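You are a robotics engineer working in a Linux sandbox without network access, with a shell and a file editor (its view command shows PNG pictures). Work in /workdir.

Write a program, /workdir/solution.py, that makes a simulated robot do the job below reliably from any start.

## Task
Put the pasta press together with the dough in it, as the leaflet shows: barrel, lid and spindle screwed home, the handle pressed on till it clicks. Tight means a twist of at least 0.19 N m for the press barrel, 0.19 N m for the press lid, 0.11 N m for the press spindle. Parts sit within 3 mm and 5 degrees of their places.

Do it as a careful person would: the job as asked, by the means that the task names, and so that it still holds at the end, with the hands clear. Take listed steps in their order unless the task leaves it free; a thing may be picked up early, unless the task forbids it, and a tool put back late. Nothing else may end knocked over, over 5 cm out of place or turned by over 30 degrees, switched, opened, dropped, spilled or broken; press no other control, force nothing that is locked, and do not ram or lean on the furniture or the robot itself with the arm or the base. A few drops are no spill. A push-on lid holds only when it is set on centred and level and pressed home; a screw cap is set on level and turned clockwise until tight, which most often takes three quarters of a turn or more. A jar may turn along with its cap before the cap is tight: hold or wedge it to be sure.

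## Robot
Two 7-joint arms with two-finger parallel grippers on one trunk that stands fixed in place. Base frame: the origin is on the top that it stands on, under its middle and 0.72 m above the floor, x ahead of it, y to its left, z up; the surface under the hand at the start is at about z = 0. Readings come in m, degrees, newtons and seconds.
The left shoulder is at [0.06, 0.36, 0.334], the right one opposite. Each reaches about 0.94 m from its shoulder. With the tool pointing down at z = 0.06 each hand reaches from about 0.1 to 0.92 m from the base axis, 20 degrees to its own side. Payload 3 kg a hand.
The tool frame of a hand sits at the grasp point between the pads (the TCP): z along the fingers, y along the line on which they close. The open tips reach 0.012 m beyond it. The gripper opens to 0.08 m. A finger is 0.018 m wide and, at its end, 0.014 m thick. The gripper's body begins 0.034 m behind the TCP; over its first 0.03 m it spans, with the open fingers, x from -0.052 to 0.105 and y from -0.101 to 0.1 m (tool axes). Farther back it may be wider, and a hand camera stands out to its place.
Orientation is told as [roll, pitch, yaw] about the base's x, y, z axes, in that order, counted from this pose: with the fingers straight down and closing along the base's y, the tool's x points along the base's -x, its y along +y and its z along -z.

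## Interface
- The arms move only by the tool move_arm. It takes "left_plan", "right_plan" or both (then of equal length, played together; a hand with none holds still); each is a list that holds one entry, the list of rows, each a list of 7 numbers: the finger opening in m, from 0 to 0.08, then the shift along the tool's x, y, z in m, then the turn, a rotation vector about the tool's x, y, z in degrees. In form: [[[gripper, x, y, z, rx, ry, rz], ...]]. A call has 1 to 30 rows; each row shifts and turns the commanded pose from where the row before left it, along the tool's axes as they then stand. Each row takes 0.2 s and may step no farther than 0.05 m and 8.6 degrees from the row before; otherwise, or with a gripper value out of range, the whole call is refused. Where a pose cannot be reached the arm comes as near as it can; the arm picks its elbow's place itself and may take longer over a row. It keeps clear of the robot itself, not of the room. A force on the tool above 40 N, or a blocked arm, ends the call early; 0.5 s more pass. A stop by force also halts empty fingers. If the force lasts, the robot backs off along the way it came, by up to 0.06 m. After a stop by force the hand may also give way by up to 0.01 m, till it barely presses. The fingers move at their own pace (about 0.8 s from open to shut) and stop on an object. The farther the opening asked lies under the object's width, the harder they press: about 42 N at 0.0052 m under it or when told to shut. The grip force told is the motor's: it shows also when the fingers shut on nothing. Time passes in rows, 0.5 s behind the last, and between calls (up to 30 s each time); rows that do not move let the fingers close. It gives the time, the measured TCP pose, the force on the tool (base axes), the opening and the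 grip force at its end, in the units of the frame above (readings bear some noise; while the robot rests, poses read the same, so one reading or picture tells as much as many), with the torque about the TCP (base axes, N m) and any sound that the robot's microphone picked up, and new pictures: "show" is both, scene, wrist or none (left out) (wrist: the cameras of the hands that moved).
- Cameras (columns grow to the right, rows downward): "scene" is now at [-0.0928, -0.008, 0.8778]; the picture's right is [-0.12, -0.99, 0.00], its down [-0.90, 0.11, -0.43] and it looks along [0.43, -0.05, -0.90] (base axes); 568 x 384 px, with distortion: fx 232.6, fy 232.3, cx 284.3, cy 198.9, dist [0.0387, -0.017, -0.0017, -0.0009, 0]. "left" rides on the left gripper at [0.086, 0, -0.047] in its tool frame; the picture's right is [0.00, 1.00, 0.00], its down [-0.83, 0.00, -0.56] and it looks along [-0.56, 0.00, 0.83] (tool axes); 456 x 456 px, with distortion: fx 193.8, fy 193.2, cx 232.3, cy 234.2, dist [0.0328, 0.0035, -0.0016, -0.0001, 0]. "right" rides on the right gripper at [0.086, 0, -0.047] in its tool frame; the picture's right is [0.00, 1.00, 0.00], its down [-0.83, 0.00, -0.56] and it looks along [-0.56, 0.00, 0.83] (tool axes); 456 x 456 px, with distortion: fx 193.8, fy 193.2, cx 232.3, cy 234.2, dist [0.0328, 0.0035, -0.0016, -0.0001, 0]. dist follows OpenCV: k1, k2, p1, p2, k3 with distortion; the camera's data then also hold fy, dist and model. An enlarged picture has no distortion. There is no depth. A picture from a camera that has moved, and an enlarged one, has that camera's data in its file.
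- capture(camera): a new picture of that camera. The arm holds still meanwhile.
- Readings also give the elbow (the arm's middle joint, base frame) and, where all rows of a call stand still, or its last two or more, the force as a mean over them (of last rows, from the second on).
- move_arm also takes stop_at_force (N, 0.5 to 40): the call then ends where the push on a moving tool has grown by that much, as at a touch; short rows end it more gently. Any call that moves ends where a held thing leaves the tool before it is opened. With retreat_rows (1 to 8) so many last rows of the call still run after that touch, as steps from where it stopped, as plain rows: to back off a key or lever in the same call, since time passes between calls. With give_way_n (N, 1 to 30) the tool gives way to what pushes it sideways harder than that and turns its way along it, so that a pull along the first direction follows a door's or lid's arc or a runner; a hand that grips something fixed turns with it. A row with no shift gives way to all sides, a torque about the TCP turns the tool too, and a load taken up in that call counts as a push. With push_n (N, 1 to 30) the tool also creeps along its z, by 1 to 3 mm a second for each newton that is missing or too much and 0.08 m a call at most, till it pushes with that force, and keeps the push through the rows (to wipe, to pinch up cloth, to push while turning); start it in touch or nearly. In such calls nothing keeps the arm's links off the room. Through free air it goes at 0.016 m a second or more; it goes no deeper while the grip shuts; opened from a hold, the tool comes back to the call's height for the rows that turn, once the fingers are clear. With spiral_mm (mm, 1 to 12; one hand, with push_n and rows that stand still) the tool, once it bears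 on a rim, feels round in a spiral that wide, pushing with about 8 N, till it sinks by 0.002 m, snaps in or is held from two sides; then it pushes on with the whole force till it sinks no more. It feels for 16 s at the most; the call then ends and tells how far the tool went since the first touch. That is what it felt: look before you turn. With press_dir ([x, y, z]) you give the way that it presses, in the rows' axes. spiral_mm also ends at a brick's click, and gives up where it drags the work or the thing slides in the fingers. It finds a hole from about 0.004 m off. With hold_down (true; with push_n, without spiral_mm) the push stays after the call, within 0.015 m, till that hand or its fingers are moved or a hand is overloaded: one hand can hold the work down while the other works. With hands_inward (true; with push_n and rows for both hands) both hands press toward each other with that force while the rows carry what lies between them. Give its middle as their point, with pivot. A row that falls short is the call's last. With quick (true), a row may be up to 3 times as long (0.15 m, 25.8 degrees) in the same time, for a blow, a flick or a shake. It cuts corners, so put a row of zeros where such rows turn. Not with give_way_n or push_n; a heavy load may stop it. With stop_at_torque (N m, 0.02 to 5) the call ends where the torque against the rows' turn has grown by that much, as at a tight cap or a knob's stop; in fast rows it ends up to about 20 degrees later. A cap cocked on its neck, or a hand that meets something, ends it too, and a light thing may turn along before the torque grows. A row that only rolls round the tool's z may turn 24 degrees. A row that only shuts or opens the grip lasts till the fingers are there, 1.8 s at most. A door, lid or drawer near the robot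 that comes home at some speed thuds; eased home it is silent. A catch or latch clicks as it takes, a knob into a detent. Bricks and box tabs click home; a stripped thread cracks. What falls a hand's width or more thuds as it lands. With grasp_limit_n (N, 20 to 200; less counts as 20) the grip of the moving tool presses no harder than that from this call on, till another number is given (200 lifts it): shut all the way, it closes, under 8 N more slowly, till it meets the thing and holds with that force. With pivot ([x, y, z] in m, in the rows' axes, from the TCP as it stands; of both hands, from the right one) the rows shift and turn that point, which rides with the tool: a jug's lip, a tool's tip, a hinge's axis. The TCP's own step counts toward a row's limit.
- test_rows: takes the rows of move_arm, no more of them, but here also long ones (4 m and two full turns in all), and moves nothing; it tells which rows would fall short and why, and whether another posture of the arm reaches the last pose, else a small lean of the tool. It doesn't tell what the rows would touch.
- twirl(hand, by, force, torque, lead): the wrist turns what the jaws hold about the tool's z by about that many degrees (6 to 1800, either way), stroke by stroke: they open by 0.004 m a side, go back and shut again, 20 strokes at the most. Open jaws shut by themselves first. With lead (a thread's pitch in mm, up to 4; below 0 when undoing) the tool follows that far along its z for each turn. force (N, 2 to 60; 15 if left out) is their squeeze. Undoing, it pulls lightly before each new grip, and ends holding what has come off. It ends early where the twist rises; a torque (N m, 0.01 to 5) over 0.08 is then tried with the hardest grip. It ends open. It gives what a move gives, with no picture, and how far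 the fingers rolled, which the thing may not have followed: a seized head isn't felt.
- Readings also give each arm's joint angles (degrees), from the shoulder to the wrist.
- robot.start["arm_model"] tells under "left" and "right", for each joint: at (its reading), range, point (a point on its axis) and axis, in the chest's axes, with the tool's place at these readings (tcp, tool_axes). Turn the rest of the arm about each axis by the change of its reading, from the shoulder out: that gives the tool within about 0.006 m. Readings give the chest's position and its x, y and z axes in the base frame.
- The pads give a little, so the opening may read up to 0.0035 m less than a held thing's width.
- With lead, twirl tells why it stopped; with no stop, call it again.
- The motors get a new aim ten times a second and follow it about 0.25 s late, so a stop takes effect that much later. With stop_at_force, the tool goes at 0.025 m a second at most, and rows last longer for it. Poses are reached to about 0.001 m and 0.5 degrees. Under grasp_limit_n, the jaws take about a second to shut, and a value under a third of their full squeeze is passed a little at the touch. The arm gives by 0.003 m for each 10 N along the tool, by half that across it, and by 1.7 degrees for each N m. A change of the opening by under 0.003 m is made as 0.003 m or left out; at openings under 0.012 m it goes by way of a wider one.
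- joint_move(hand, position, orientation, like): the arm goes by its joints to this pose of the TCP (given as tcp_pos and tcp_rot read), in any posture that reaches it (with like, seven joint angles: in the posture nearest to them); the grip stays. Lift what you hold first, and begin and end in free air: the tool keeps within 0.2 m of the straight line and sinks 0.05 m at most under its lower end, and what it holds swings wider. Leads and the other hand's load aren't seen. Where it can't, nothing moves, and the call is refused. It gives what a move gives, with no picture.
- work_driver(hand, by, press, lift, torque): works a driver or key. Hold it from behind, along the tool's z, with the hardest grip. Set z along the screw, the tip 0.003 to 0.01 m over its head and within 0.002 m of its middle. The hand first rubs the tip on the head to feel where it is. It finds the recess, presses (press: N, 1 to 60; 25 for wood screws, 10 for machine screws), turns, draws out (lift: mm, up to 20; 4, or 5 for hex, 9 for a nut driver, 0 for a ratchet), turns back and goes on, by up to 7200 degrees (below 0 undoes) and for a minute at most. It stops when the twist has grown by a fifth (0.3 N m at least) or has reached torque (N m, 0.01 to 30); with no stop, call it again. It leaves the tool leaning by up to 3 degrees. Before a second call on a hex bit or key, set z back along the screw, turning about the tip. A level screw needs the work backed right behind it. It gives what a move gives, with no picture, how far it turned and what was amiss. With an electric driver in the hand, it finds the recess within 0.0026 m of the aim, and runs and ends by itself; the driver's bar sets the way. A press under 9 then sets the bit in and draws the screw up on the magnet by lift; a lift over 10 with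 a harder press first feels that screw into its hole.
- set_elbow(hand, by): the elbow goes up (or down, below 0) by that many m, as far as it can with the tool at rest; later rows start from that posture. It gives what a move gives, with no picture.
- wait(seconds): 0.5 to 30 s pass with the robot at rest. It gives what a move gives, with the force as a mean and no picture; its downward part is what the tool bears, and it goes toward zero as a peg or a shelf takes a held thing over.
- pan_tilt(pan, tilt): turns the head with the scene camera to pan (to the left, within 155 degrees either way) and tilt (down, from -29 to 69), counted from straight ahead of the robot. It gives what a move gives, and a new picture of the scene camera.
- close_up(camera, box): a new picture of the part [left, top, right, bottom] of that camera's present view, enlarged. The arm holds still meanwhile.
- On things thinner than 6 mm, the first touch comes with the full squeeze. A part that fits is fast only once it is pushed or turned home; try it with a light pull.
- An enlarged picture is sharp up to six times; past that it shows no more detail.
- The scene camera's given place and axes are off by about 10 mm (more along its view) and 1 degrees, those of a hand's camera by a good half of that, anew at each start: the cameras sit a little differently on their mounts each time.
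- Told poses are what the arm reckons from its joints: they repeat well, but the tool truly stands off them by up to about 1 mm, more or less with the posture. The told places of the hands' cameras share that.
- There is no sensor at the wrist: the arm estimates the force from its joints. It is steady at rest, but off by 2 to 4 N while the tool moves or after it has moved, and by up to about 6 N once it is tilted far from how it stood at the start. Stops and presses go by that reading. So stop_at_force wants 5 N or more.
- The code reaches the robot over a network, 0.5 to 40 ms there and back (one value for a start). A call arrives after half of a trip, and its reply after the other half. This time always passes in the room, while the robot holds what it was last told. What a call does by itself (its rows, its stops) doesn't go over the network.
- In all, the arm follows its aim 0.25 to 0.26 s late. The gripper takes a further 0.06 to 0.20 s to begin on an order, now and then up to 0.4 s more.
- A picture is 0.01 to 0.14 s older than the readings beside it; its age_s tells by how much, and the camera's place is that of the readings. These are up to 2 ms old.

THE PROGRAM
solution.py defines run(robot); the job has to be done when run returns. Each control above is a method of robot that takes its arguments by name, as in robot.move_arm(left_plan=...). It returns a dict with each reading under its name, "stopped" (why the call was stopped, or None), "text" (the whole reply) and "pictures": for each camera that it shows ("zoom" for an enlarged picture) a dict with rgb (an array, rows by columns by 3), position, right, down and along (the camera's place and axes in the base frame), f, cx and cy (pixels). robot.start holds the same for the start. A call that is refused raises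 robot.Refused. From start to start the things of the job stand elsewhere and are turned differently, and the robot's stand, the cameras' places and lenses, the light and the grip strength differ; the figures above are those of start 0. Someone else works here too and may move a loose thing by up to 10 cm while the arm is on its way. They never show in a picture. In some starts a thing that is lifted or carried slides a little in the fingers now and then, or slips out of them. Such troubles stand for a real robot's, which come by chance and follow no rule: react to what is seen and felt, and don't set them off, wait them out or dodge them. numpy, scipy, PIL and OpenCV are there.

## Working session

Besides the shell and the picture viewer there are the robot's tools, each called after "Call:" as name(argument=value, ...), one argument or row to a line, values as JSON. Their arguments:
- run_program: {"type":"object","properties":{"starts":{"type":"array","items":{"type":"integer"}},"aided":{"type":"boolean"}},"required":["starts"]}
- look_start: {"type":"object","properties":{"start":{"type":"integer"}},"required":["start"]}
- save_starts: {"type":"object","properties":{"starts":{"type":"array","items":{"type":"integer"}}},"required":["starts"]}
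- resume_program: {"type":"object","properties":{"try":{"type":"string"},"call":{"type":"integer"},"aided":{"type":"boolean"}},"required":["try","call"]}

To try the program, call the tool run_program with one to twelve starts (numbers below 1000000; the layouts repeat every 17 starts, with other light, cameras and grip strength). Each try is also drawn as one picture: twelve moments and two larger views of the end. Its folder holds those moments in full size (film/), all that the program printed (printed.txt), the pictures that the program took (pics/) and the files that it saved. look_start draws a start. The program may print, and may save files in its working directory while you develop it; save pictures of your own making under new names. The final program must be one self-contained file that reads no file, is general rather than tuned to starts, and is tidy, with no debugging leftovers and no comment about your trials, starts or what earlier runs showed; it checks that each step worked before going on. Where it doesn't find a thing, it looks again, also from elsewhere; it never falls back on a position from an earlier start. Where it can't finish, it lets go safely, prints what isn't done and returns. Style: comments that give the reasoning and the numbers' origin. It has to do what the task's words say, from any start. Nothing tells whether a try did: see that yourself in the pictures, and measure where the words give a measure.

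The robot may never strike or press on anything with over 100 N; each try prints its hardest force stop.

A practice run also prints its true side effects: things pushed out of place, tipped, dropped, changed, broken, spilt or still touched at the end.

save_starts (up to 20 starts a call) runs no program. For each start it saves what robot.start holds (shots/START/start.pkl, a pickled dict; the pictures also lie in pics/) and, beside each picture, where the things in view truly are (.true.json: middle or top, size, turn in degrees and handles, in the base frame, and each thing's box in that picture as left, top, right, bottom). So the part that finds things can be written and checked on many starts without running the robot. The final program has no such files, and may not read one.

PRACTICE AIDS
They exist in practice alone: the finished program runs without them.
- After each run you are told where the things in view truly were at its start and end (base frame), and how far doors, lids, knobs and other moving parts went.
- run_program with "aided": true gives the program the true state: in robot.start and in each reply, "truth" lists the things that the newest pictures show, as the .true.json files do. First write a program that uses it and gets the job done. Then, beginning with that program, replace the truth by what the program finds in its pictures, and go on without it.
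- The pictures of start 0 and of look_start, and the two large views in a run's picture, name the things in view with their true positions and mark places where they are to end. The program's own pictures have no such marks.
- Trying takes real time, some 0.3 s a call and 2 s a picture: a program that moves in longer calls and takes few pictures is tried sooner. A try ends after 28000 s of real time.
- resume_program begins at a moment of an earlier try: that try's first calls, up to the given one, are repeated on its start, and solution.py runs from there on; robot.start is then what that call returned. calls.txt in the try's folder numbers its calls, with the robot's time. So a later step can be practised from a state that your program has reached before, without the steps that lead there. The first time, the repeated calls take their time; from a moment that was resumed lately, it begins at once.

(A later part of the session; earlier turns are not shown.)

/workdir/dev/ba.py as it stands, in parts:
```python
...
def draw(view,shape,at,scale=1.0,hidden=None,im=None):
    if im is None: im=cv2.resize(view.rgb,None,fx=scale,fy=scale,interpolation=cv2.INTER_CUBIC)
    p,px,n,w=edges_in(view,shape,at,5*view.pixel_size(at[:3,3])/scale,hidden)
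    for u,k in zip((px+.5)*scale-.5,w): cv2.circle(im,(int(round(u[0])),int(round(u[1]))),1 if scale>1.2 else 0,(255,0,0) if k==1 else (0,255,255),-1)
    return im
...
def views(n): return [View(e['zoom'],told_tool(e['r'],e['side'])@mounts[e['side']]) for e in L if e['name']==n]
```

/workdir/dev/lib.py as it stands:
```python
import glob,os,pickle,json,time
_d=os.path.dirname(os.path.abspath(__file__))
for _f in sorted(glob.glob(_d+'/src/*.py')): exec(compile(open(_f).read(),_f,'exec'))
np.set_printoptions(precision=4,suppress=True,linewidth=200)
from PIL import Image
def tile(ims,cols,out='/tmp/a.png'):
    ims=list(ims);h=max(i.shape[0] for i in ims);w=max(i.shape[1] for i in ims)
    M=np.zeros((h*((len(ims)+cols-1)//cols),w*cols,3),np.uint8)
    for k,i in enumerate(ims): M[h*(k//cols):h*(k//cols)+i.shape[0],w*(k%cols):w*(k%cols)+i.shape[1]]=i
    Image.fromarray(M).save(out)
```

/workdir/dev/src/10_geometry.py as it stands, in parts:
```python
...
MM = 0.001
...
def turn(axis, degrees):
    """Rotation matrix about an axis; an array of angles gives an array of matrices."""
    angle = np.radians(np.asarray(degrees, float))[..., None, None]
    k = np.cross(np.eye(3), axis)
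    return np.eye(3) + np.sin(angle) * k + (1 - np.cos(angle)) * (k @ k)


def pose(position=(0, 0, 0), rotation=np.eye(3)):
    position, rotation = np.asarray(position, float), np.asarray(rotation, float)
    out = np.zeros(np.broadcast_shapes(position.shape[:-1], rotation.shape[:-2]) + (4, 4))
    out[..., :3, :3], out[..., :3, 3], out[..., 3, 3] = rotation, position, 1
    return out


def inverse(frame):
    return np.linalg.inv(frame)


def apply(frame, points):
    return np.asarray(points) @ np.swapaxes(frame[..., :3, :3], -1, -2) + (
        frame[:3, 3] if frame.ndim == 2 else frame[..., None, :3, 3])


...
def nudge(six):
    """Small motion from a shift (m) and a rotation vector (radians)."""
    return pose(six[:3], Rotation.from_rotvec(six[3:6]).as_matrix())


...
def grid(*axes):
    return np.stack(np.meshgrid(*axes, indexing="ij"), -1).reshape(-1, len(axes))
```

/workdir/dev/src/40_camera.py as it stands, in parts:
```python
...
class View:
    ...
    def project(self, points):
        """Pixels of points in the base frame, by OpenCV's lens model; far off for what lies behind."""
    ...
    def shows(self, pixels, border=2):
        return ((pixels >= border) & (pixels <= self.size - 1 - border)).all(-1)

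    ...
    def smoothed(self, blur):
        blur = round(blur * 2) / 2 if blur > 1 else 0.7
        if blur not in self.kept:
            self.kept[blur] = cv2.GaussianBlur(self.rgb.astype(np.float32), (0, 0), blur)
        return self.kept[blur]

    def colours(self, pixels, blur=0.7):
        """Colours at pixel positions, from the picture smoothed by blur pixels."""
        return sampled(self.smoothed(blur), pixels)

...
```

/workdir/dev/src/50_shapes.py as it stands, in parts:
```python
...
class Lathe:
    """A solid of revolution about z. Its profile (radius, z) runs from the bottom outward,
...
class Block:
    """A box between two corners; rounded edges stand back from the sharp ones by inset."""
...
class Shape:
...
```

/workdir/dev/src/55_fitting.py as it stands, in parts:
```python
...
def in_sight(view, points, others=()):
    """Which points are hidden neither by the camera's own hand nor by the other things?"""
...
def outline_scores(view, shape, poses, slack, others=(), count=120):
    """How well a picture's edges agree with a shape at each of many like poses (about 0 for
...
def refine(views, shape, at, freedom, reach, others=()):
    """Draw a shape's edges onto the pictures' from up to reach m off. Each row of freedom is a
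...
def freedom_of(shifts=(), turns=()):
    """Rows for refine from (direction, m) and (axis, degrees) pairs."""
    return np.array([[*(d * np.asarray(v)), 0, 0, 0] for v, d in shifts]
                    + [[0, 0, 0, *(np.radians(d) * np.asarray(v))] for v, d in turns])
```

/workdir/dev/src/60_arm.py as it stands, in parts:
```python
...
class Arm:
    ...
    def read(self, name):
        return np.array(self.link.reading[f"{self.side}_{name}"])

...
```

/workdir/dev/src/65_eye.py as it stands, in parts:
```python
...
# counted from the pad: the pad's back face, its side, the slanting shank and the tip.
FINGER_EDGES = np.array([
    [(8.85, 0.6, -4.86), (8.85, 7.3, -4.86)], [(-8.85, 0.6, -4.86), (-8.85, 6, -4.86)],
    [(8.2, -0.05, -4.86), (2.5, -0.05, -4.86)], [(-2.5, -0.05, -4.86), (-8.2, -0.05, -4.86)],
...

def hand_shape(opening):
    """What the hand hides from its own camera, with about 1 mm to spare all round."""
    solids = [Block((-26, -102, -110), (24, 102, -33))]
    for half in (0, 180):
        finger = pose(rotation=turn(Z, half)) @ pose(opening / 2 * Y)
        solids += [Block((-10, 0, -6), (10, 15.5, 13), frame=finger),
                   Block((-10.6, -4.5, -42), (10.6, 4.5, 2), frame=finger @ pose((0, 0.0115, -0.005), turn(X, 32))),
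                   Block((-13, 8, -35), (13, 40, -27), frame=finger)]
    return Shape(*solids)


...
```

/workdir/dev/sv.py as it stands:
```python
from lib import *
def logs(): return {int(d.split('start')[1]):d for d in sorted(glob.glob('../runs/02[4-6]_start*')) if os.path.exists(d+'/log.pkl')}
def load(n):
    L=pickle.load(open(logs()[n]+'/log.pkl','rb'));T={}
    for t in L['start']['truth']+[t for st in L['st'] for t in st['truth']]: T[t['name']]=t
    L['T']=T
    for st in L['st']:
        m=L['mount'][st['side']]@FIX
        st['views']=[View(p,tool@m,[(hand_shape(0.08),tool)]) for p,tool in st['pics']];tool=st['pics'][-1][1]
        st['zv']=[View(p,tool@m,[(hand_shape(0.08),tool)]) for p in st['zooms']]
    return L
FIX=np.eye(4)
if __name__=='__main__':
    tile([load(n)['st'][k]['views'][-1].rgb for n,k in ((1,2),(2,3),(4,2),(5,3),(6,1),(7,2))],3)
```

View /tmp/a.png

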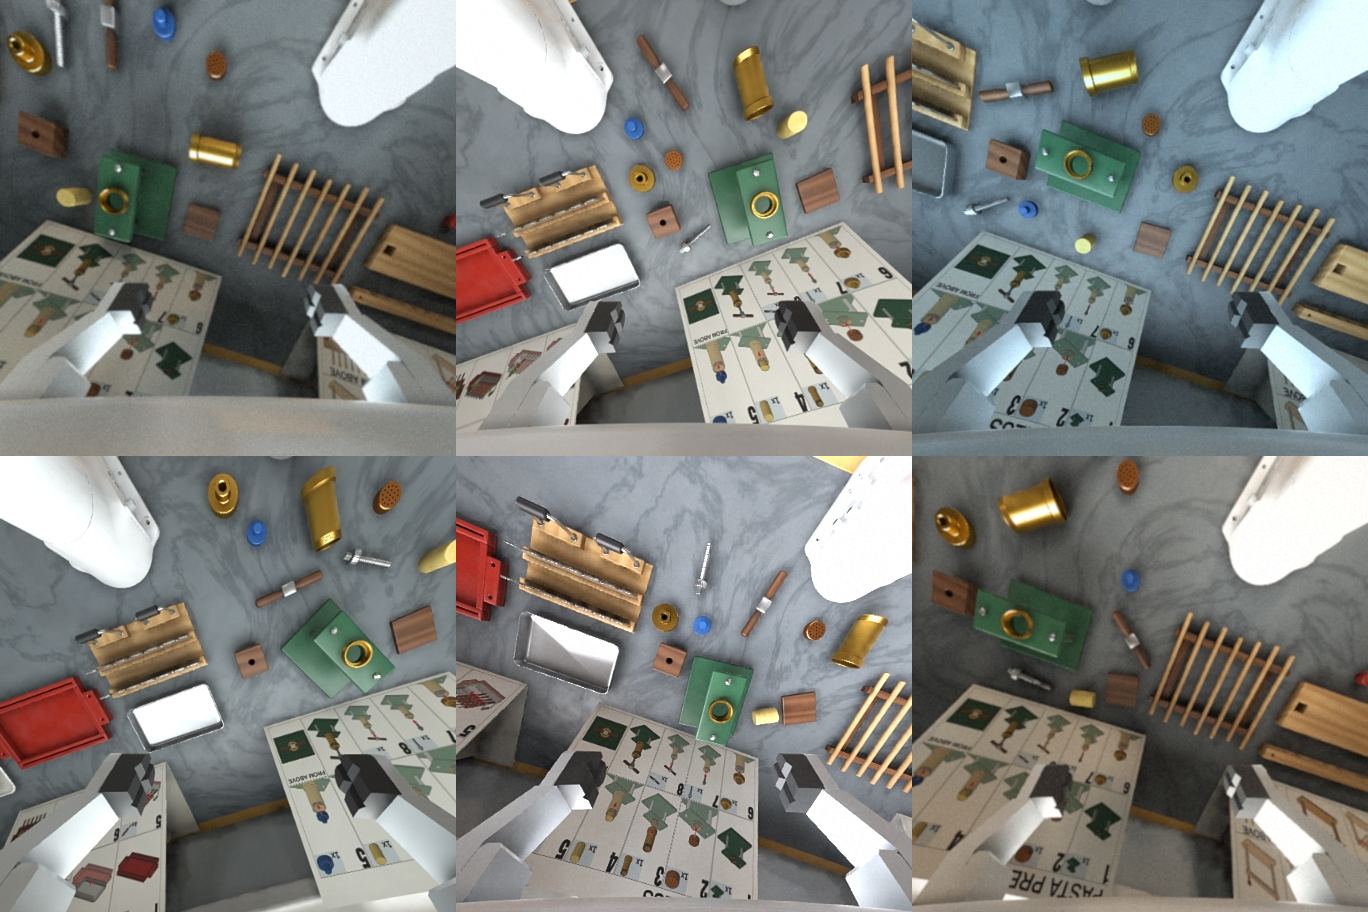

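Call:
run_program(
  starts=[9,10,11,12,13,14,15,16],
  aided=true,
)

```text
start 9: the program ran to its end; ended at 37 s after 70 calls; force stops 0; side effects: none; picture: runs/026_start9/film.png
truly, at the start (base frame, m): pasta press stand middle [0.355, -0.122, 0.055], turned -97.0 degrees; bronze pasta die middle [0.116, -0.082, 0.008], turned 179.0 degrees; pasta dough middle [0.504, 0.034, 0.021], turned 79.0 degrees; press piston middle [0.28, 0.048, 0.013], turned 179.0 degrees; press barrel middle [0.189, 0.063, 0.026], turned -3.0 degrees; press lid middle [0.167, -0.241, 0.017], turned -64.0 degrees; press spindle middle [0.226, -0.061, 0.01], turned -148.0 degrees; press handle middle [0.48, -0.131, 0.01], turned -96.0 degrees; pasta press leaflet middle [0.641, -0.155, 0.118], turned -91.0 degrees; spindle holder middle [0.36, -0.28, 0.018], turned -90.0 degrees; drip pan middle [0.428, -0.49, 0.013], turned -90.0 degrees; dough board middle [0.418, 0.03, 0.005], turned -94.0 degrees; drying rod middle [0.35, 0.209, 0.017], turned -90.0 degrees; drying rod middle [0.345, 0.169, 0.017], turned -90.0 degrees; drying rod middle [0.348, 0.249, 0.017], turned -90.0 degrees; notched rail middle [0.322, -0.49, 0.036], turned -90.0 degrees
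truly, at the end (base frame, m): pasta press stand middle [0.355, -0.122, 0.055], turned -97.0 degrees; bronze pasta die middle [0.116, -0.082, 0.008], turned 179.0 degrees; pasta dough middle [0.504, 0.034, 0.021], turned 79.0 degrees; press piston middle [0.28, 0.048, 0.013], turned 179.0 degrees; press barrel middle [0.189, 0.063, 0.026], turned -3.0 degrees; press lid middle [0.167, -0.241, 0.017], turned -64.0 degrees; press spindle middle [0.226, -0.061, 0.01], turned -148.0 degrees; press handle middle [0.48, -0.131, 0.01], turned -96.0 degrees; drying rod middle [0.35, 0.209, 0.017], turned -90.0 degrees; drying rod middle [0.348, 0.249, 0.017], turned -90.0 degrees; drying rod middle [0.345, 0.169, 0.017], turned -90.0 degrees; drying rod middle [0.355, 0.289, 0.017], turned -90.0 degrees; drying rod middle [0.351, 0.329, 0.017], turned -90.0 degrees; rod rest middle [0.35, 0.288, 0.01], turned -90.0 degrees; spindle holder middle [0.36, -0.28, 0.018], turned -90.0 degrees; drying rod middle [0.346, 0.369, 0.017], turned -90.0 degrees
left True [-2.1 -2.2 -6.6] [ 1.07  0.44 -0.66]
right True [1.3 1.2 7.7] [ 0.06 -0.37  0.19]

start 10: the program ran to its end; ended at 33 s after 69 calls; force stops 0; side effects: none; picture: runs/026_start10/film.png
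truly, at the start (base frame, m): pasta press stand middle [0.406, -0.051, 0.055], turned -8.0 degrees; bronze pasta die middle [0.205, -0.112, 0.008], turned 55.0 degrees; pasta dough middle [0.141, -0.063, 0.025], turned -74.0 degrees; press piston middle [0.291, 0.192, 0.013], turned 112.0 degrees; press barrel middle [0.15, 0.203, 0.026], turned 144.0 degrees; press lid middle [0.185, -0.219, 0.017], turned 76.0 degrees; press spindle middle [0.284, -0.214, 0.011], turned -22.0 degrees; press handle middle [0.203, 0.079, 0.01], turned 151.0 degrees; pasta press leaflet middle [0.654, -0.004, 0.118], turned -91.0 degrees; drip pan middle [0.428, -0.39, 0.013], turned -90.0 degrees; notched rail middle [0.322, -0.39, 0.036], turned -90.0 degrees; spindle holder middle [0.36, -0.18, 0.018], turned -90.0 degrees; notched rail middle [0.267, -0.39, 0.036], turned -90.0 degrees; rack handle middle [0.209, -0.33, 0.045], turned 0.0 degrees; rail holder middle [0.265, -0.39, 0.01], turned -90.0 degrees; dough board middle [0.42, 0.16, 0.005], turned -86.0 degrees
truly, at the end (base frame, m): pasta press stand middle [0.406, -0.051, 0.055], turned -8.0 degrees; bronze pasta die middle [0.205, -0.112, 0.008], turned 55.0 degrees; pasta dough middle [0.141, -0.063, 0.025], turned -74.0 degrees; press piston middle [0.291, 0.192, 0.013], turned 112.0 degrees; press barrel middle [0.15, 0.203, 0.026], turned 144.0 degrees; press lid middle [0.185, -0.219, 0.017], turned 76.0 degrees; press spindle middle [0.284, -0.214, 0.011], turned -22.0 degrees; press handle middle [0.203, 0.079, 0.01], turned 151.0 degrees; drying rod middle [0.345, 0.269, 0.017], turned -90.0 degrees; spindle holder middle [0.36, -0.18, 0.018], turned -90.0 degrees; drying rod middle [0.35, 0.309,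 0.017], turned -90.0 degrees; rack handle middle [0.209, -0.33, 0.045], turned 0.0 degrees; dough board middle [0.42, 0.16, 0.005], turned -86.0 degrees; drying rod middle [0.348, 0.349, 0.017], turned -90.0 degrees; notched rail middle [0.322, -0.39, 0.036], turned -90.0 degrees; drying rod middle [0.355, 0.389, 0.017], turned -90.0 degrees
left True [-4.7  3.5 -8.6] [ 0.12  0.05 -0.3 ]
right True [-0.5  2.3 -1.3] [-0.19 -0.07  0.8 ]

start 11: the program ran to its end; ended at 35 s after 69 calls; force stops 0; side effects: none; picture: runs/026_start11/film.png
truly, at the start (base frame, m): pasta press stand middle [0.41, -0.016, 0.055], turned 17.0 degrees; bronze pasta die middle [0.311, 0.132, 0.008], turned 132.0 degrees; pasta dough middle [0.385, 0.212, 0.025], turned -48.0 degrees; press piston middle [0.185, 0.216, 0.013], turned -79.0 degrees; press barrel middle [0.224, 0.106, 0.026], turned -102.0 degrees; press lid middle [0.173, -0.083, 0.017], turned 135.0 degrees; press spindle middle [0.192, -0.179, 0.011], turned 78.0 degrees; press handle middle [0.268, -0.034, 0.01], turned 86.0 degrees; pasta press leaflet middle [0.651, 0.002, 0.118], turned -89.0 degrees; drying rod middle [0.35, 0.309, 0.017], turned -90.0 degrees; drying rod middle [0.348, 0.349, 0.017], turned -90.0 degrees; drying rod middle [0.345, 0.269, 0.017], turned -90.0 degrees; drying rod middle [0.355, 0.389, 0.017], turned -90.0 degrees; dough board middle [0.42, 0.16, 0.005], turned -86.0 degrees; rod rest middle [0.35, 0.388, 0.01], turned -90.0 degrees; drying rod middle [0.351, 0.429, 0.017], turned -90.0 degrees
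truly, at the end (base frame, m): pasta press stand middle [0.41, -0.016, 0.055], turned 17.0 degrees; bronze pasta die middle [0.311, 0.132, 0.008], turned 132.0 degrees; pasta dough middle [0.385, 0.212, 0.025], turned -48.0 degrees; press piston middle [0.185, 0.216, 0.013], turned -79.0 degrees; press barrel middle [0.224, 0.106, 0.026], turned -102.0 degrees; press lid middle [0.173, -0.083, 0.017], turned 135.0 degrees; press spindle middle [0.192, -0.179, 0.011], turned 78.0 degrees; press handle middle [0.268, -0.034, 0.01], turned 86.0 degrees; spindle holder middle [0.36, -0.18, 0.018], turned -90.0 degrees; rack handle middle [0.209, -0.33, 0.045], turned 0.0 degrees; drying rod middle [0.345, 0.269, 0.017], turned -90.0 degrees; drying rod middle [0.35, 0.309, 0.017], turned -90.0 degrees; notched rail middle [0.322, -0.39, 0.036], turned -90.0 degrees; dough board middle [0.42, 0.16, 0.005], turned -86.0 degrees; drying rod middle [0.348, 0.349, 0.017], turned -90.0 degrees; notched rail middle [0.267, -0.39, 0.036], turned -90.0 degrees
left True [-0.2  5.3  8.8] [ 0.39  0.09 -0.15]
right True [ 0.6 -3.6 -5.8] [ 0.58 -0.52  0.14]

start 12: the program ran to its end; ended at 33 s after 69 calls; force stops 0; side effects: none; picture: runs/026_start12/film.png
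truly, at the start (base frame, m): pasta press stand middle [0.417, 0.072, 0.055], turned -99.0 degrees; bronze pasta die middle [0.25, 0.272, 0.008], turned -176.0 degrees; pasta dough middle [0.314, 0.234, 0.025], turned 91.0 degrees; press piston middle [0.244, -0.106, 0.013], turned -110.0 degrees; press barrel middle [0.07, 0.219, 0.026], turned -153.0 degrees; press lid middle [0.272, 0.133, 0.017], turned 119.0 degrees; press spindle middle [0.272, -0.006, 0.011], turned -28.0 degrees; press handle middle [0.126, -0.022, 0.01], turned -43.0 degrees; skewer rack leaflet middle [0.649, -0.58, 0.118], turned -90.0 degrees; drip pan middle [0.428, -0.29, 0.013], turned -90.0 degrees; drying rod middle [0.355, 0.489, 0.017], turned -90.0 degrees; drying rod middle [0.348, 0.449, 0.017], turned -90.0 degrees; drying rod middle [0.351, 0.529, 0.017], turned -90.0 degrees; drying rod middle [0.35, 0.409, 0.017], turned -90.0 degrees; rod rest middle [0.35, 0.488, 0.01], turned -90.0 degrees; drying rod middle [0.346, 0.569, 0.017], turned -90.0 degrees
truly, at the end (base frame, m): pasta press stand middle [0.417, 0.072, 0.055], turned -99.0 degrees; bronze pasta die middle [0.25, 0.272, 0.008], turned -176.0 degrees; pasta dough middle [0.314, 0.234, 0.025], turned 91.0 degrees; press piston middle [0.244, -0.106, 0.013], turned -110.0 degrees; press barrel middle [0.07, 0.219, 0.026], turned -153.0 degrees; press lid middle [0.272, 0.133, 0.017], turned 119.0 degrees; press spindle middle [0.272, -0.006, 0.011], turned -28.0 degrees; press handle middle [0.126, -0.022, 0.01], turned -43.0 degrees; rack handle middle [0.209, -0.23, 0.045], turned 0.0 degrees; notched rail middle [0.322, -0.29, 0.036], turned -90.0 degrees; dough board middle [0.42, 0.26, 0.005], turned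 -86.0 degrees; notched rail middle [0.267, -0.29, 0.036], turned -90.0 degrees; drying rod middle [0.345, 0.369, 0.017], turned -90.0 degrees; rack handle middle [0.209, -0.35, 0.045], turned 0.0 degrees; spindle holder middle [0.36, -0.08, 0.018], turned -90.0 degrees; drip pan middle [0.428, -0.29, 0.013], turned -90.0 degrees
left True [ 0.7 -7.8 -6.4] [-0.39  0.15  0.43]
right True [-7.1 -0.  12.1] [-0.23  0.04  0.37]

start 13: the program ran to its end; ended at 34 s after 69 calls; force stops 0; side effects: none; picture: runs/026_start13/film.png
truly, at the start (base frame, m): pasta press stand middle [0.354, -0.019, 0.055], turned -91.0 degrees; bronze pasta die middle [0.153, 0.187, 0.008], turned 7.0 degrees; pasta dough middle [0.482, -0.146, 0.025], turned -127.0 degrees; press piston middle [0.235, -0.017, 0.013], turned 66.0 degrees; press barrel middle [0.288, 0.178, 0.026], turned 68.0 degrees; press lid middle [0.182, -0.124, 0.017], turned -110.0 degrees; press spindle middle [0.471, -0.001, 0.01], turned 125.0 degrees; press handle middle [0.136, 0.037, 0.01], turned -62.0 degrees; dough board middle [0.42, 0.16, 0.005], turned -86.0 degrees; drying rod middle [0.345, 0.269, 0.017], turned -90.0 degrees; drying rod middle [0.35, 0.309, 0.017], turned -90.0 degrees; drying rod middle [0.348, 0.349, 0.017], turned -90.0 degrees; drying rod middle [0.355, 0.389, 0.017], turned -90.0 degrees; rod rest middle [0.35, 0.388, 0.01], turned -90.0 degrees; pasta press leaflet middle [0.649, -0.01, 0.118], turned -90.0 degrees; drying rod middle [0.351, 0.429, 0.017], turned -90.0 degrees
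truly, at the end (base frame, m): pasta press stand middle [0.354, -0.019, 0.055], turned -91.0 degrees; bronze pasta die middle [0.153, 0.187, 0.008], turned 7.0 degrees; pasta dough middle [0.482, -0.146, 0.025], turned -127.0 degrees; press piston middle [0.235, -0.017, 0.013], turned 66.0 degrees; press barrel middle [0.288, 0.178, 0.026], turned 68.0 degrees; press lid middle [0.182, -0.124, 0.017], turned -110.0 degrees; press spindle middle [0.471, -0.001, 0.01], turned 125.0 degrees; press handle middle [0.136, 0.037, 0.01], turned -62.0 degrees; spindle holder middle [0.36, -0.18, 0.018], turned -90.0 degrees; drying rod middle [0.345, 0.269, 0.017], turned -90.0 degrees; rack handle middle [0.209, -0.33, 0.045], turned 0.0 degrees; drying rod middle [0.35, 0.309, 0.017], turned -90.0 degrees; notched rail middle [0.322, -0.39, 0.036], turned -90.0 degrees; drying rod middle [0.348, 0.349, 0.017], turned -90.0 degrees; dough board middle [0.42, 0.16, 0.005], turned -86.0 degrees; notched rail middle [0.267, -0.39, 0.036], turned -90.0 degrees
left True [-7.8 -0.3  7.9] [-0.6   0.39 -0.59]
right True [-4.  -0.1  1.9] [ 0.07 -0.66 -0.7 ]

start 14: the program ran to its end; ended at 36 s after 69 calls; force stops 0; side effects: none; picture: runs/026_start14/film.png
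truly, at the start (base frame, m): pasta press stand middle [0.414, 0.008, 0.055], turned -80.0 degrees; bronze pasta die middle [0.28, 0.12, 0.008], turned -169.0 degrees; pasta dough middle [0.219, 0.194, 0.025], turned 19.0 degrees; press piston middle [0.162, 0.133, 0.013], turned -179.0 degrees; press barrel middle [0.136, -0.059, 0.026], turned 88.0 degrees; press lid middle [0.206, -0.219, 0.017], turned -27.0 degrees; press spindle middle [0.459, -0.209, 0.011], turned -168.0 degrees; press handle middle [0.277, -0.018, 0.01], turned -67.0 degrees; pasta press leaflet middle [0.643, 0.096, 0.118], turned -87.0 degrees; spindle holder middle [0.36, -0.18, 0.018], turned -90.0 degrees; drip pan middle [0.428, -0.39, 0.013], turned -90.0 degrees; notched rail middle [0.322, -0.39, 0.036], turned -90.0 degrees; dough board middle [0.42, 0.16, 0.005], turned -86.0 degrees; notched rail middle [0.267, -0.39, 0.036], turned -90.0 degrees
truly, at the end (base frame, m): pasta press stand middle [0.414, 0.008, 0.055], turned -80.0 degrees; bronze pasta die middle [0.28, 0.12, 0.008], turned -169.0 degrees; pasta dough middle [0.219, 0.194, 0.025], turned 19.0 degrees; press piston middle [0.162, 0.133, 0.013], turned -179.0 degrees; press barrel middle [0.136, -0.059, 0.026], turned 88.0 degrees; press lid middle [0.206, -0.219, 0.017], turned -27.0 degrees; press spindle middle [0.459, -0.209, 0.011], turned -168.0 degrees; press handle middle [0.277, -0.018, 0.01], turned -67.0 degrees; drying rod middle [0.345, 0.269, 0.017], turned -90.0 degrees; spindle holder middle [0.36, -0.18, 0.018], turned -90.0 degrees; drying rod middle [0.35, 0.309, 0.017], turned -90.0 degrees; rack handle middle [0.209, -0.33, 0.045], turned 0.0 degrees; dough board middle [0.42, 0.16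, 0.005], turned -86.0 degrees; drying rod middle [0.348, 0.349, 0.017], turned -90.0 degrees; notched rail middle [0.322, -0.39, 0.036], turned -90.0 degrees; drying rod middle [0.355, 0.389, 0.017], turned -90.0 degrees
left True [  1.9  -3.4 -12.5] [0.53 0.07 0.32]
right True [-1.4 -3.8 -6.1] [ 0.59 -0.26 -0.32]

start 15: the program ran to its end; ended at 33 s after 68 calls; force stops 0; side effects: none; picture: runs/026_start15/film.png
truly, at the start (base frame, m): pasta press stand middle [0.326, -0.02, 0.055], turned -81.0 degrees; bronze pasta die middle [0.099, 0.044, 0.008], turned 89.0 degrees; pasta dough middle [0.298, 0.134, 0.025], turned 45.0 degrees; press piston middle [0.094, 0.184, 0.013], turned 77.0 degrees; press barrel middle [0.196, 0.143, 0.026], turned 99.0 degrees; press lid middle [0.27, -0.212, 0.017], turned 12.0 degrees; press spindle middle [0.126, -0.178, 0.011], turned 98.0 degrees; press handle middle [0.145, -0.051, 0.01], turned -150.0 degrees; pasta press leaflet middle [0.625, 0.016, 0.118], turned -85.0 degrees; spindle holder middle [0.36, -0.18, 0.018], turned -90.0 degrees; drip pan middle [0.428, -0.39, 0.013], turned -90.0 degrees; dough board middle [0.42, 0.16, 0.005], turned -86.0 degrees; notched rail middle [0.322, -0.39, 0.036], turned -90.0 degrees
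truly, at the end (base frame, m): pasta press stand middle [0.326, -0.02, 0.055], turned -81.0 degrees; bronze pasta die middle [0.099, 0.044, 0.008], turned 89.0 degrees; pasta dough middle [0.298, 0.134, 0.025], turned 45.0 degrees; press piston middle [0.094, 0.184, 0.013], turned 77.0 degrees; press barrel middle [0.196, 0.143, 0.026], turned 99.0 degrees; press lid middle [0.27, -0.212, 0.017], turned 12.0 degrees; press spindle middle [0.126, -0.178, 0.011], turned 98.0 degrees; press handle middle [0.145, -0.051, 0.01], turned -150.0 degrees; spindle holder middle [0.36, -0.18, 0.018], turned -90.0 degrees; rack handle middle [0.209, -0.33, 0.045], turned 0.0 degrees; drying rod middle [0.345, 0.269, 0.017], turned -90.0 degrees; drying rod middle [0.35, 0.309, 0.017], turned -90.0 degrees; notched rail middle [0.322, -0.39, 0.036], turned -90.0 degrees; dough board middle [0.42, 0.16, 0.005], turned -86.0 degrees; drying rod middle [0.348, 0.349, 0.017], turned -90.0 degrees; notched rail middle [0.267, -0.39, 0.036], turned -90.0 degrees
left True [1.  2.7 9.9] [ 0.35  0.02 -0.16]
right True [-0.   2.5  6. ] [ 0.2   0.42 -0.03]

start 16: the program ran to its end; ended at 33 s after 69 calls; force stops 0; side effects: none; picture: runs/026_start16/film.png
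truly, at the start (base frame, m): pasta press stand middle [0.362, -0.135, 0.055], turned -16.0 degrees; bronze pasta die middle [0.279, 0.091, 0.008], turned 78.0 degrees; pasta dough middle [0.173, 0.096, 0.025], turned -18.0 degrees; press piston middle [0.143, -0.016, 0.013], turned 68.0 degrees; press barrel middle [0.143, -0.123, 0.026], turned 106.0 degrees; press lid middle [0.139, -0.245, 0.017], turned 36.0 degrees; press spindle middle [0.27, 0.019, 0.011], turned 65.0 degrees; press handle middle [0.215, -0.146, 0.01], turned -87.0 degrees; pasta press leaflet middle [0.612, -0.154, 0.118], turned -87.0 degrees; spindle holder middle [0.36, -0.28, 0.018], turned -90.0 degrees; notched rail middle [0.322, -0.49, 0.036], turned -90.0 degrees; drip pan middle [0.428, -0.49, 0.013], turned -90.0 degrees; rack handle middle [0.209, -0.43, 0.045], turned 0.0 degrees; dough board middle [0.42, 0.06, 0.005], turned -86.0 degrees; notched rail middle [0.267, -0.49, 0.036], turned -90.0 degrees; rail holder middle [0.265, -0.49, 0.01], turned -90.0 degrees
truly, at the end (base frame, m): pasta press stand middle [0.362, -0.135, 0.055], turned -16.0 degrees; bronze pasta die middle [0.279, 0.091, 0.008], turned 78.0 degrees; pasta dough middle [0.173, 0.096, 0.025], turned -18.0 degrees; press piston middle [0.143, -0.016, 0.013], turned 68.0 degrees; press barrel middle [0.143, -0.123, 0.026], turned 106.0 degrees; press lid middle [0.139, -0.245, 0.017], turned 36.0 degrees; press spindle middle [0.27, 0.019, 0.011], turned 65.0 degrees; press handle middle [0.215, -0.146, 0.01], turned -87.0 degrees; spindle holder middle [0.36, -0.28, 0.018], turned -90.0 degrees; drying rod middle [0.35, 0.209, 0.017], turned -90.0 degrees; drying rod middle [0.348, 0.249, 0.017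], turned -90.0 degrees; drying rod middle [0.345, 0.169, 0.017], turned -90.0 degrees; drying rod middle [0.355, 0.289, 0.017], turned -90.0 degrees; rod rest middle [0.35, 0.288, 0.01], turned -90.0 degrees; drying rod middle [0.351, 0.329, 0.017], turned -90.0 degrees; pasta press leaflet middle [0.612, -0.154, 0.118], turned -87.0 degrees
left True [1.8 1.7 6.2] [-0.32  0.27 -0.62]
right True [-0.8 -2.8 -7. ] [ 0.23 -0.03  0.66]
```

```bash
cd /workdir/dev; cat > shapes0.py <<'E'
from sv import *
S={}
S['bronze pasta die']=Shape(Lathe([(0,0),(17.85,0),(18.95,1.1),(18.95,14.9),(17.85,16),(0,16)]))
S['press piston']=Shape(Lathe([(0,0),(19,0),(19,12.1),(7.9,12.1),(7.9,26),(0,26)]))
S['press lid']=Shape(Lathe([(23.5,0),(27.5,0),(27.5,18),(12.9,18),(12.9,34),(7.7,34),(6.43,32.7),(6.43,12),(23.5,12)]))
RING=Shape(Lathe([(15.85,100),(22.56,100),(22.56,110),(20.4,110),(19.33,108.9),(19.33,102.1),(15.85,102.1)]))
E
cat > c1.py <<'E'
from shapes0 import *
from scipy.optimize import least_squares
rows=[]
for n in logs():
    L=load(n)
    for st in L['st']:
        for name,sh in [*S.items(),('pasta press stand',RING)]:
            t=L['T'][name];at=pose([*t['centre'][:2],0]);c=apply(at,sh.middle)
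            vs=[v for v in st['zv'] if v.shows(v.project(c),50)]
            if not vs: continue
            v=vs[0];P=pose(np.c_[np.vstack([[0,0],grid(*[np.arange(-8,8.1,1)*MM]*2)]),np.zeros(290)])@at
            a=P[np.argmax(outline_scores(v,sh,P,MM))];a,q=refine([v],sh,a,freedom_of([(X,.003),(Y,.003)]),.002)
            if q>0.4: rows.append((n,st['side']=='left',st['y'],apply(inverse(v.camera),c),apply(inverse(v.camera),apply(a,sh.middle)),(a-at)[:2,3]*1000))
pickle.dump(rows,open('/tmp/rows.pkl','wb'))
E=np.array([r[-1] for r in rows]);print(len(E),E.mean(0),E.std(0))
def res(x,rr):
    D=nudge(x*[MM,MM,MM,.01745,.01745,.01745]);a=apply(D,np.array([r[3] for r in rr]));b=np.array([r[4] for r in rr]);return ((a[:,:2]/a[:,2:]-b[:,:2]/b[:,2:])*b[:,2:]*1000).ravel()
for side in (0,1):
    rr=[r for r in rows if r[1]==side];f=lambda x:res(np.r_[0,0,x[3],x[:3]],rr);r=least_squares(f,np.zeros(4),loss='soft_l1');print(side,r.x,r.fun.reshape(-1,2).std(0))
    for n in logs():
        q=[r for r in rr if r[0]==n]
        if len(q)>2: r=least_squares(lambda x:res(np.r_[0,0,0,x,0],q),np.zeros(2));print('  ',n,len(q),r.x.round(2),r.fun.std().round(2),end='')
    print()
E
./py c1.py
```

```text
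56 [-1.0396 -0.3125] [0.8499 1.1041]
0 [ 0.1704 -0.1127 -0.0239  0.7461] [0.7905 0.9392]
   3 3 [ 0.17 -0.16] 0.25   6 6 [ 0.2  -0.17] 0.58   13 3 [ 0.16 -0.29] 0.46
1 [ 0.1867  0.1142 -0.1452  1.0735] [0.7881 1.0519]
   12 4 [0.03 0.23] 0.53   13 3 [ 0.04 -0.  ] 0.42
```

```bash
cd /workdir/dev; python3 - <<'E'
import re,numpy as np
p='src/65_eye.py';s=open(p).read()
a=s.index("FINGER_EDGES = np.array([");b=s.index("def hand_shape")
F=eval(s[a:b].split('=',1)[1]);d=np.radians(-0.21)
G=F.copy();G[...,0]+=d*F[...,2];G[...,2]-=d*F[...,0]
L=["[(%g, %g, %g), (%g, %g, %g)]"%tuple(g.round(2).ravel()) for g in G]
s=s[:a]+"FINGER_EDGES = np.array([\n"+",\n".join("    "+", ".join(L[i:i+2]) for i in range(0,10,2))+"])\n\n\n"+s[b:]
open(p,'w').write(s)
p='sv.py';s=open(p).read()
s=s.replace("m=L['mount'][st['side']]@FIX","m=pose(rotation=turn(Y,-0.21))@L['mount'][st['side']]");open(p,'w').write(s)
E
./py c1.py | head -3
cat > c2.py <<'E'
from shapes0 import *
C={}
def feat(c): l=np.log(c+3.);return np.stack([l[...,0]-l[...,1],l[...,2]-l[...,1],l[...,1]],-1)
for n in logs():
    L=load(n)
    for st in L['st']:
        v=st['views'][-1];G=np.c_[grid(np.arange(.1,.55,.01),st['y']+np.arange(-.3,.3,.01)),np.zeros(45*60)[:len(grid(np.arange(.1,.55,.01),np.arange(-.3,.3,.01)))]] if 0 else grid(np.arange(.1,.55,.01),st['y']+np.arange(-.3,.3,.01),[0])
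        G=G[in_sight(v,G)];f=feat(v.colours(v.project(G)));m=np.median(f,0)
        for _ in range(5): m=np.median(f[np.linalg.norm(f[:,:2]-m[:2],axis=1)<0.1],0)
        if abs(st['y'])<.3 and n<5: print(n,st['side'],m)
        C.setdefault('table',[]).append(f[np.linalg.norm(f[:,:2]-m[:2],axis=1)<0.15]-m)
        for name,t in L['T'].items():
            c=np.array(t['centre']);r={'bronze pasta die':12,'press piston':12,'press lid':18,'pasta dough':10,'press barrel':16,'spindle holder':18,'pasta press stand':50,'press spindle':2,'dough board':20,'drying rod':1}.get(name)
            if name=='press handle': P=apply(pose(c,turn(Z,t['yaw'])),grid(np.r_[-60:-20:3,20:60:3],[-3,0,3],[0])*MM)
            elif r is None: continue
            else: P=c+grid(*[np.linspace(-r,r,7)*MM]*2,[0])
            if abs(c[1]-st['y'])>.3: continue
            P=P[in_sight(v,P)];C.setdefault(name,[]).append(feat(v.colours(v.project(P)))-m)
            if name=='press handle': C.setdefault('hub',[]).append(feat(v.colours(v.project(c+grid(*[np.linspace(-5,5,4)*MM]*2,[0.005]))))-m)
for k,f in C.items():
    f=np.vstack(f);w=f[:,0]-f[:,1];h=np.degrees(np.arctan2(-f[:,1],f[:,0]))%360;s=np.hypot(f[:,0],f[:,1])
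    print(f'{k:20s}',*[np.percentile(a,[3,15,50,85,97]).round(2) for a in (h.round(),s,f[:,2])])
E
./py c2.py
```

```text
56 [ 0.251  -0.2928] [0.8829 1.3711]
0 [ 0.0016 -0.1141 -0.0226  1.0078] [0.7924 0.9498]
   3 3 [-0.02 -0.18] 0.26   6 6 [ 0.03 -0.17] 0.62   13 3 [-0.03 -0.3 ] 0.5
0 left [-0.0565  0.028   4.5252]
0 right [-0.0203 -0.0015  4.5288]
3 left [-0.0123 -0.0332  4.7193]
3 right [ 0.0018 -0.0501  4.6495]
1 left [-0.0782  0.0152  4.5144]
1 right [-0.054  -0.0093  4.4858]
2 left [-0.043  -0.0017  4.8757]
2 right [-0.0498  0.0203  4.9628]
4 left [-0.1869  0.0994  4.8979]
4 right [-0.0636  0.0389  4.6792]
table                [ 11.    33.   166.   248.   343.47] [0.   0.01 0.02 0.05 0.12] [-0.7  -0.32 -0.    0.24  0.59]
drying rod           [52. 53. 55. 57. 61.] [0.29 0.34 0.36 0.39 0.42] [0.31 0.36 0.45 0.57 0.68]
pasta press stand    [ 72. 105. 142. 145. 147.] [0.14 0.28 0.48 0.57 0.98] [-0.71 -0.46 -0.17  0.08  0.28]
bronze pasta die     [45. 50. 53. 55. 56.] [0.48 0.79 0.92 1.   1.08] [-0.85 -0.66 -0.49 -0.22  0.09]
pasta dough          [70. 71. 75. 83. 89.] [0.23 0.39 0.47 0.59 0.63] [-0.03  0.35  0.55  0.67  0.75]
press piston         [219.  221.  224.5 229.  237. ] [0.34 0.56 0.69 0.76 0.85] [-0.63 -0.39 -0.16  0.03  0.14]
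press barrel         [58. 70. 71. 73. 81.] [0.08 0.61 0.97 1.04 1.17] [-0.44 -0.31 -0.07  0.53  0.85]
press handle         [29. 32. 35. 38. 40.] [0.31 0.36 0.44 0.49 0.52] [-0.84 -0.51 -0.3  -0.11  0.06]
hub                  [21.   27.45 35.   42.   55.22] [0.02 0.04 0.06 0.08 0.1 ] [-0.19 -0.01  0.17  0.42  0.61]
dough board          [29. 31. 34. 36. 39.] [0.3  0.32 0.39 0.45 0.53] [-0.49 -0.39 -0.28 -0.11 -0.02]
press lid            [64. 69. 71. 72. 74.] [0.47 0.78 0.98 1.13 1.41] [-1.23 -0.5  -0.22  0.01  0.32]
press spindle        [  4.    15.25  35.    58.75 342.75] [0.01 0.02 0.04 0.06 0.08] [-0.1   0.03  0.23  0.52  0.8 ]
spindle holder       [29.9 33.  35.  37.  39. ] [0.34 0.38 0.42 0.47 0.66] [-1.56 -0.33 -0.17 -0.09 -0.03]
```

```bash
cd /workdir/dev; cat > c3.py <<'E'
from shapes0 import *
ims=[]
for n in sorted(logs()):
    L=load(n);c=np.array(L['T']['press spindle']['centre'])
    vs=[v for st in L['st'] for v in st['zv'] if v.shows(v.project(c),30)]
    if not vs: print('none',n);continue
    v=max(vs,key=lambda v:min(v.project(c).min(),456-v.project(c).max()));u=v.project(c)
    ims.append(cv2.getRectSubPix(v.rgb,(190,190),tuple(u.tolist())))
tile(ims,6)
E
./py c3.py
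```

```text
none 8
none 11
```

View /tmp/a.png

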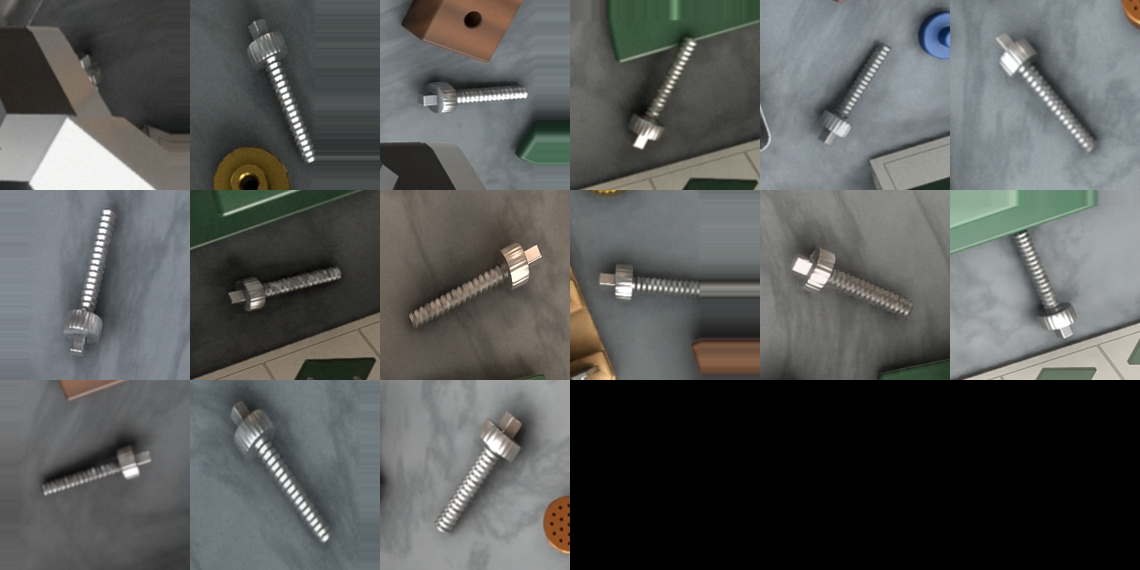

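```bash
cd /workdir/dev; cat > src/70_relief.py <<'E'
# ------------------------------------------------- what stands on the table

CEILING = 0.27  # nothing on the table is taken to be taller than this


def relief(views):
    """Points on the things that pictures from a few places show, by sweeping a level plane up
    through the scene: where it meets a surface, the pictures laid onto it agree. The last
    picture is the middle one; of two opposite ones the better counts, as one may be blocked."""
    def prepared(view):
        lens = np.array([[view.f[0], 0, view.centre[0]], [0, view.f[1], view.centre[1]], [0, 0, 1]])
        image = np.sqrt(cv2.undistort(view.smoothed(0.7), lens, view.dist))
        # Fine detail alone is compared: the exposure changes from picture to picture.
        return image - cv2.GaussianBlur(image, (0, 0), 3), lens @ view.camera[:3, :3].T

    def from_plane(view, matrix, height):
        return matrix @ np.array([X, Y, height * Z - view.eye]).T

    middle = views[-1]
    images, matrices = zip(*map(prepared, views))
    heights = middle.eye[2] - 1 / np.linspace(1 / (middle.eye[2] + 0.03), 1 / (middle.eye[2] - CEILING), 80)
    costs = []
    for height in heights:
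        back = np.linalg.inv(from_plane(middle, matrices[-1], height))
        unlike = [cv2.GaussianBlur(cv2.transform(cv2.absdiff(images[-1], cv2.warpPerspective(
            image, from_plane(view, matrix, height) @ back, tuple(middle.size.tolist()),
            flags=cv2.INTER_LINEAR | cv2.WARP_INVERSE_MAP)), np.ones((1, 3))), (0, 0), 1.6)
            for view, image, matrix in zip(views[:-1], images, matrices)]
        costs.append(np.minimum(unlike[0], unlike[2]) + np.minimum(unlike[1], unlike[3]))
    costs = np.array(costs)
    best, least = costs.argmin(0), costs.min(0)
    rival = np.where(np.abs(np.arange(len(heights))[:, None, None] - best) > 6, costs, np.inf).min(0)
    sure = (least < 0.62 * rival) & (rival - least > 0.25) & (best < len(heights) - 1)
    # A true surface shows as a patch of like heights; what is left are chance matches.
    levels = np.where(sure, best + 1, 0).astype(np.int16)
    cv2.filterSpeckles(levels, 0, 30, 2)
    row, column = np.nonzero(levels)
    rays = np.c_[column, row, np.ones(len(row))] @ np.linalg.inv(matrices[-1]).T
    points = middle.eye + rays * ((heights[best[row, column]] - middle.eye[2]) / rays[:, 2])[:, None]
    return points[(rays[:, 2] < -0.5 * np.linalg.norm(rays, axis=1)) & in_sight(middle, points)]
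E
cat > r1.py <<'E'
from shapes0 import *
import sys
ims=[]
for n in map(int,sys.argv[1:]):
    L=load(n);t=time.time();P=np.vstack([relief(st['views']) for st in L['st']]);print(time.time()-t,len(P))
    H=np.full((225,450),-1.);i=((P[:,:2]-[-.1,-.9])/.004).astype(int);ok=((i>=0)&(i<H.shape)).all(1);np.maximum.at(H,tuple(i[ok].T),P[ok,2])
    im=cv2.applyColorMap((np.sqrt(np.clip(H/.27,0,1))*255).astype(np.uint8),cv2.COLORMAP_TURBO)[...,::-1].copy();im[H<-.5]=255
    ims.append(cv2.resize(im[::-1,::-1],None,fx=1.5,fy=1.5,interpolation=0))
tile(ims,2)
E
./py r1.py 1 2 6 7
```

```text
4.102227449417114 235517
3.4090769290924072 342646
3.2306342124938965 274381
3.160766839981079 258670
```

View /tmp/a.png

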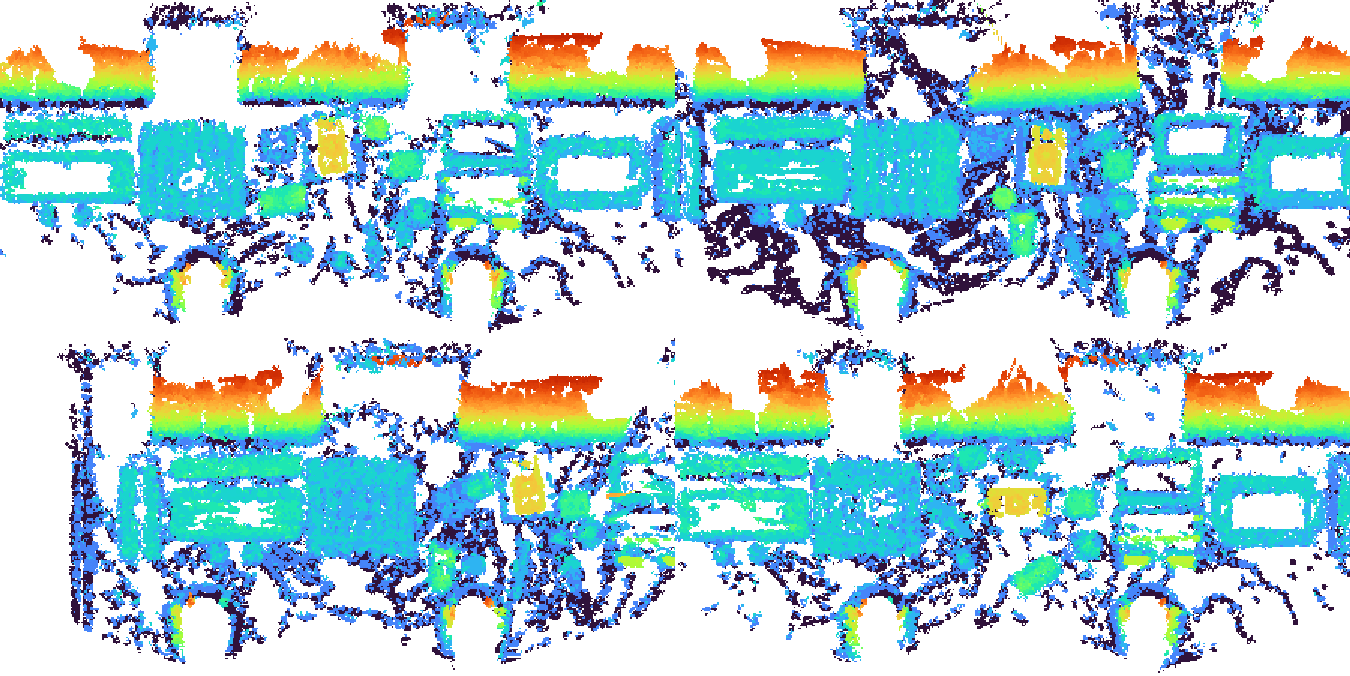

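```bash
cd /workdir/dev; cat > c4.py <<'E'
from ba import *
M=pickle.load(open('mounts0.pkl','rb'))
from scipy.optimize import minimize
# stand dimensions by coordinate search on the edge agreement
vs=views('standall');print(len(vs))
def stand(p):
    return Shape(Block((-p[0],-p[1],0),(p[0],p[1],p[2]),p[6]),Block((-p[3],-p[4],p[5]),(p[3],p[4],100),p[7]),Lathe([(15.85,100),(22.56,100),(22.56,110),(20.4,110),(19.33,108.9),(19.33,102.1),(15.85,102.1)]))
p=np.array([85,70,12,75,30,90,0,0.]);at=pose([0.389,-0.037,0],turn(Z,-11))
at,q=refine(vs,stand(p),at,freedom_of([(X,.002),(Y,.002)],[(Z,1)]),.003);print(at[:3,3],q)
def sc(p): return np.mean([outline_scores(v,stand(p),at[None],0.0006,count=1000)[0] for v in vs])
for rnd in range(2):
  for k in range(6):
    c=p[k]+np.arange(-4,4.1,1)*(1 if rnd==0 else .4);s=[sc(np.r_[p[:k],x,p[k+1:]]) for x in c];p[k]=c[np.argmax(s)]
  print(p,max(s))
tile([draw(vs[i],stand(p),at) for i in (0,2,5)],3)
E
./py c4.py
```

```text
8
[ 0.3898 -0.037   0.    ] 0.3904443968043507
[83. 69. 12. 71. 32. 92.  0.  0.] 0.50776512900339
[83.  69.  12.  69.4 32.  91.6  0.   0. ] 0.543026532204877Traceback (most recent call last):
  File "/workdir/dev/c4.py", line 15, in <module>
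    tile([draw(vs[i],stand(p),at) for i in (0,2,5)],3)
          ~~~~^^^^^^^^^^^^^^^^^^^
  File "/workdir/dev/ba.py", line 7, in draw
    p,px,n,w=edges_in(view,shape,at,5*view.pixel_size(at[:3,3])/scale,hidden)
             ~~~~~~~~^^^^^^^^^^^^^^^^^^^^^^^^^^^^^^^^^^^^^^^^^^^^^^^^^^^^^^^^
  File "/workdir/dev/src/55_fitting.py", line 29, in edges_in
    seen = in_sight(view, points, others)
  File "/workdir/dev/src/55_fitting.py", line 16, in in_sight
    for shape, at in [*others, *view.own]:
                     ^^^^^^^^^^^^^^^^^^^^
TypeError: Value after * must be an iterable, not NoneType
```

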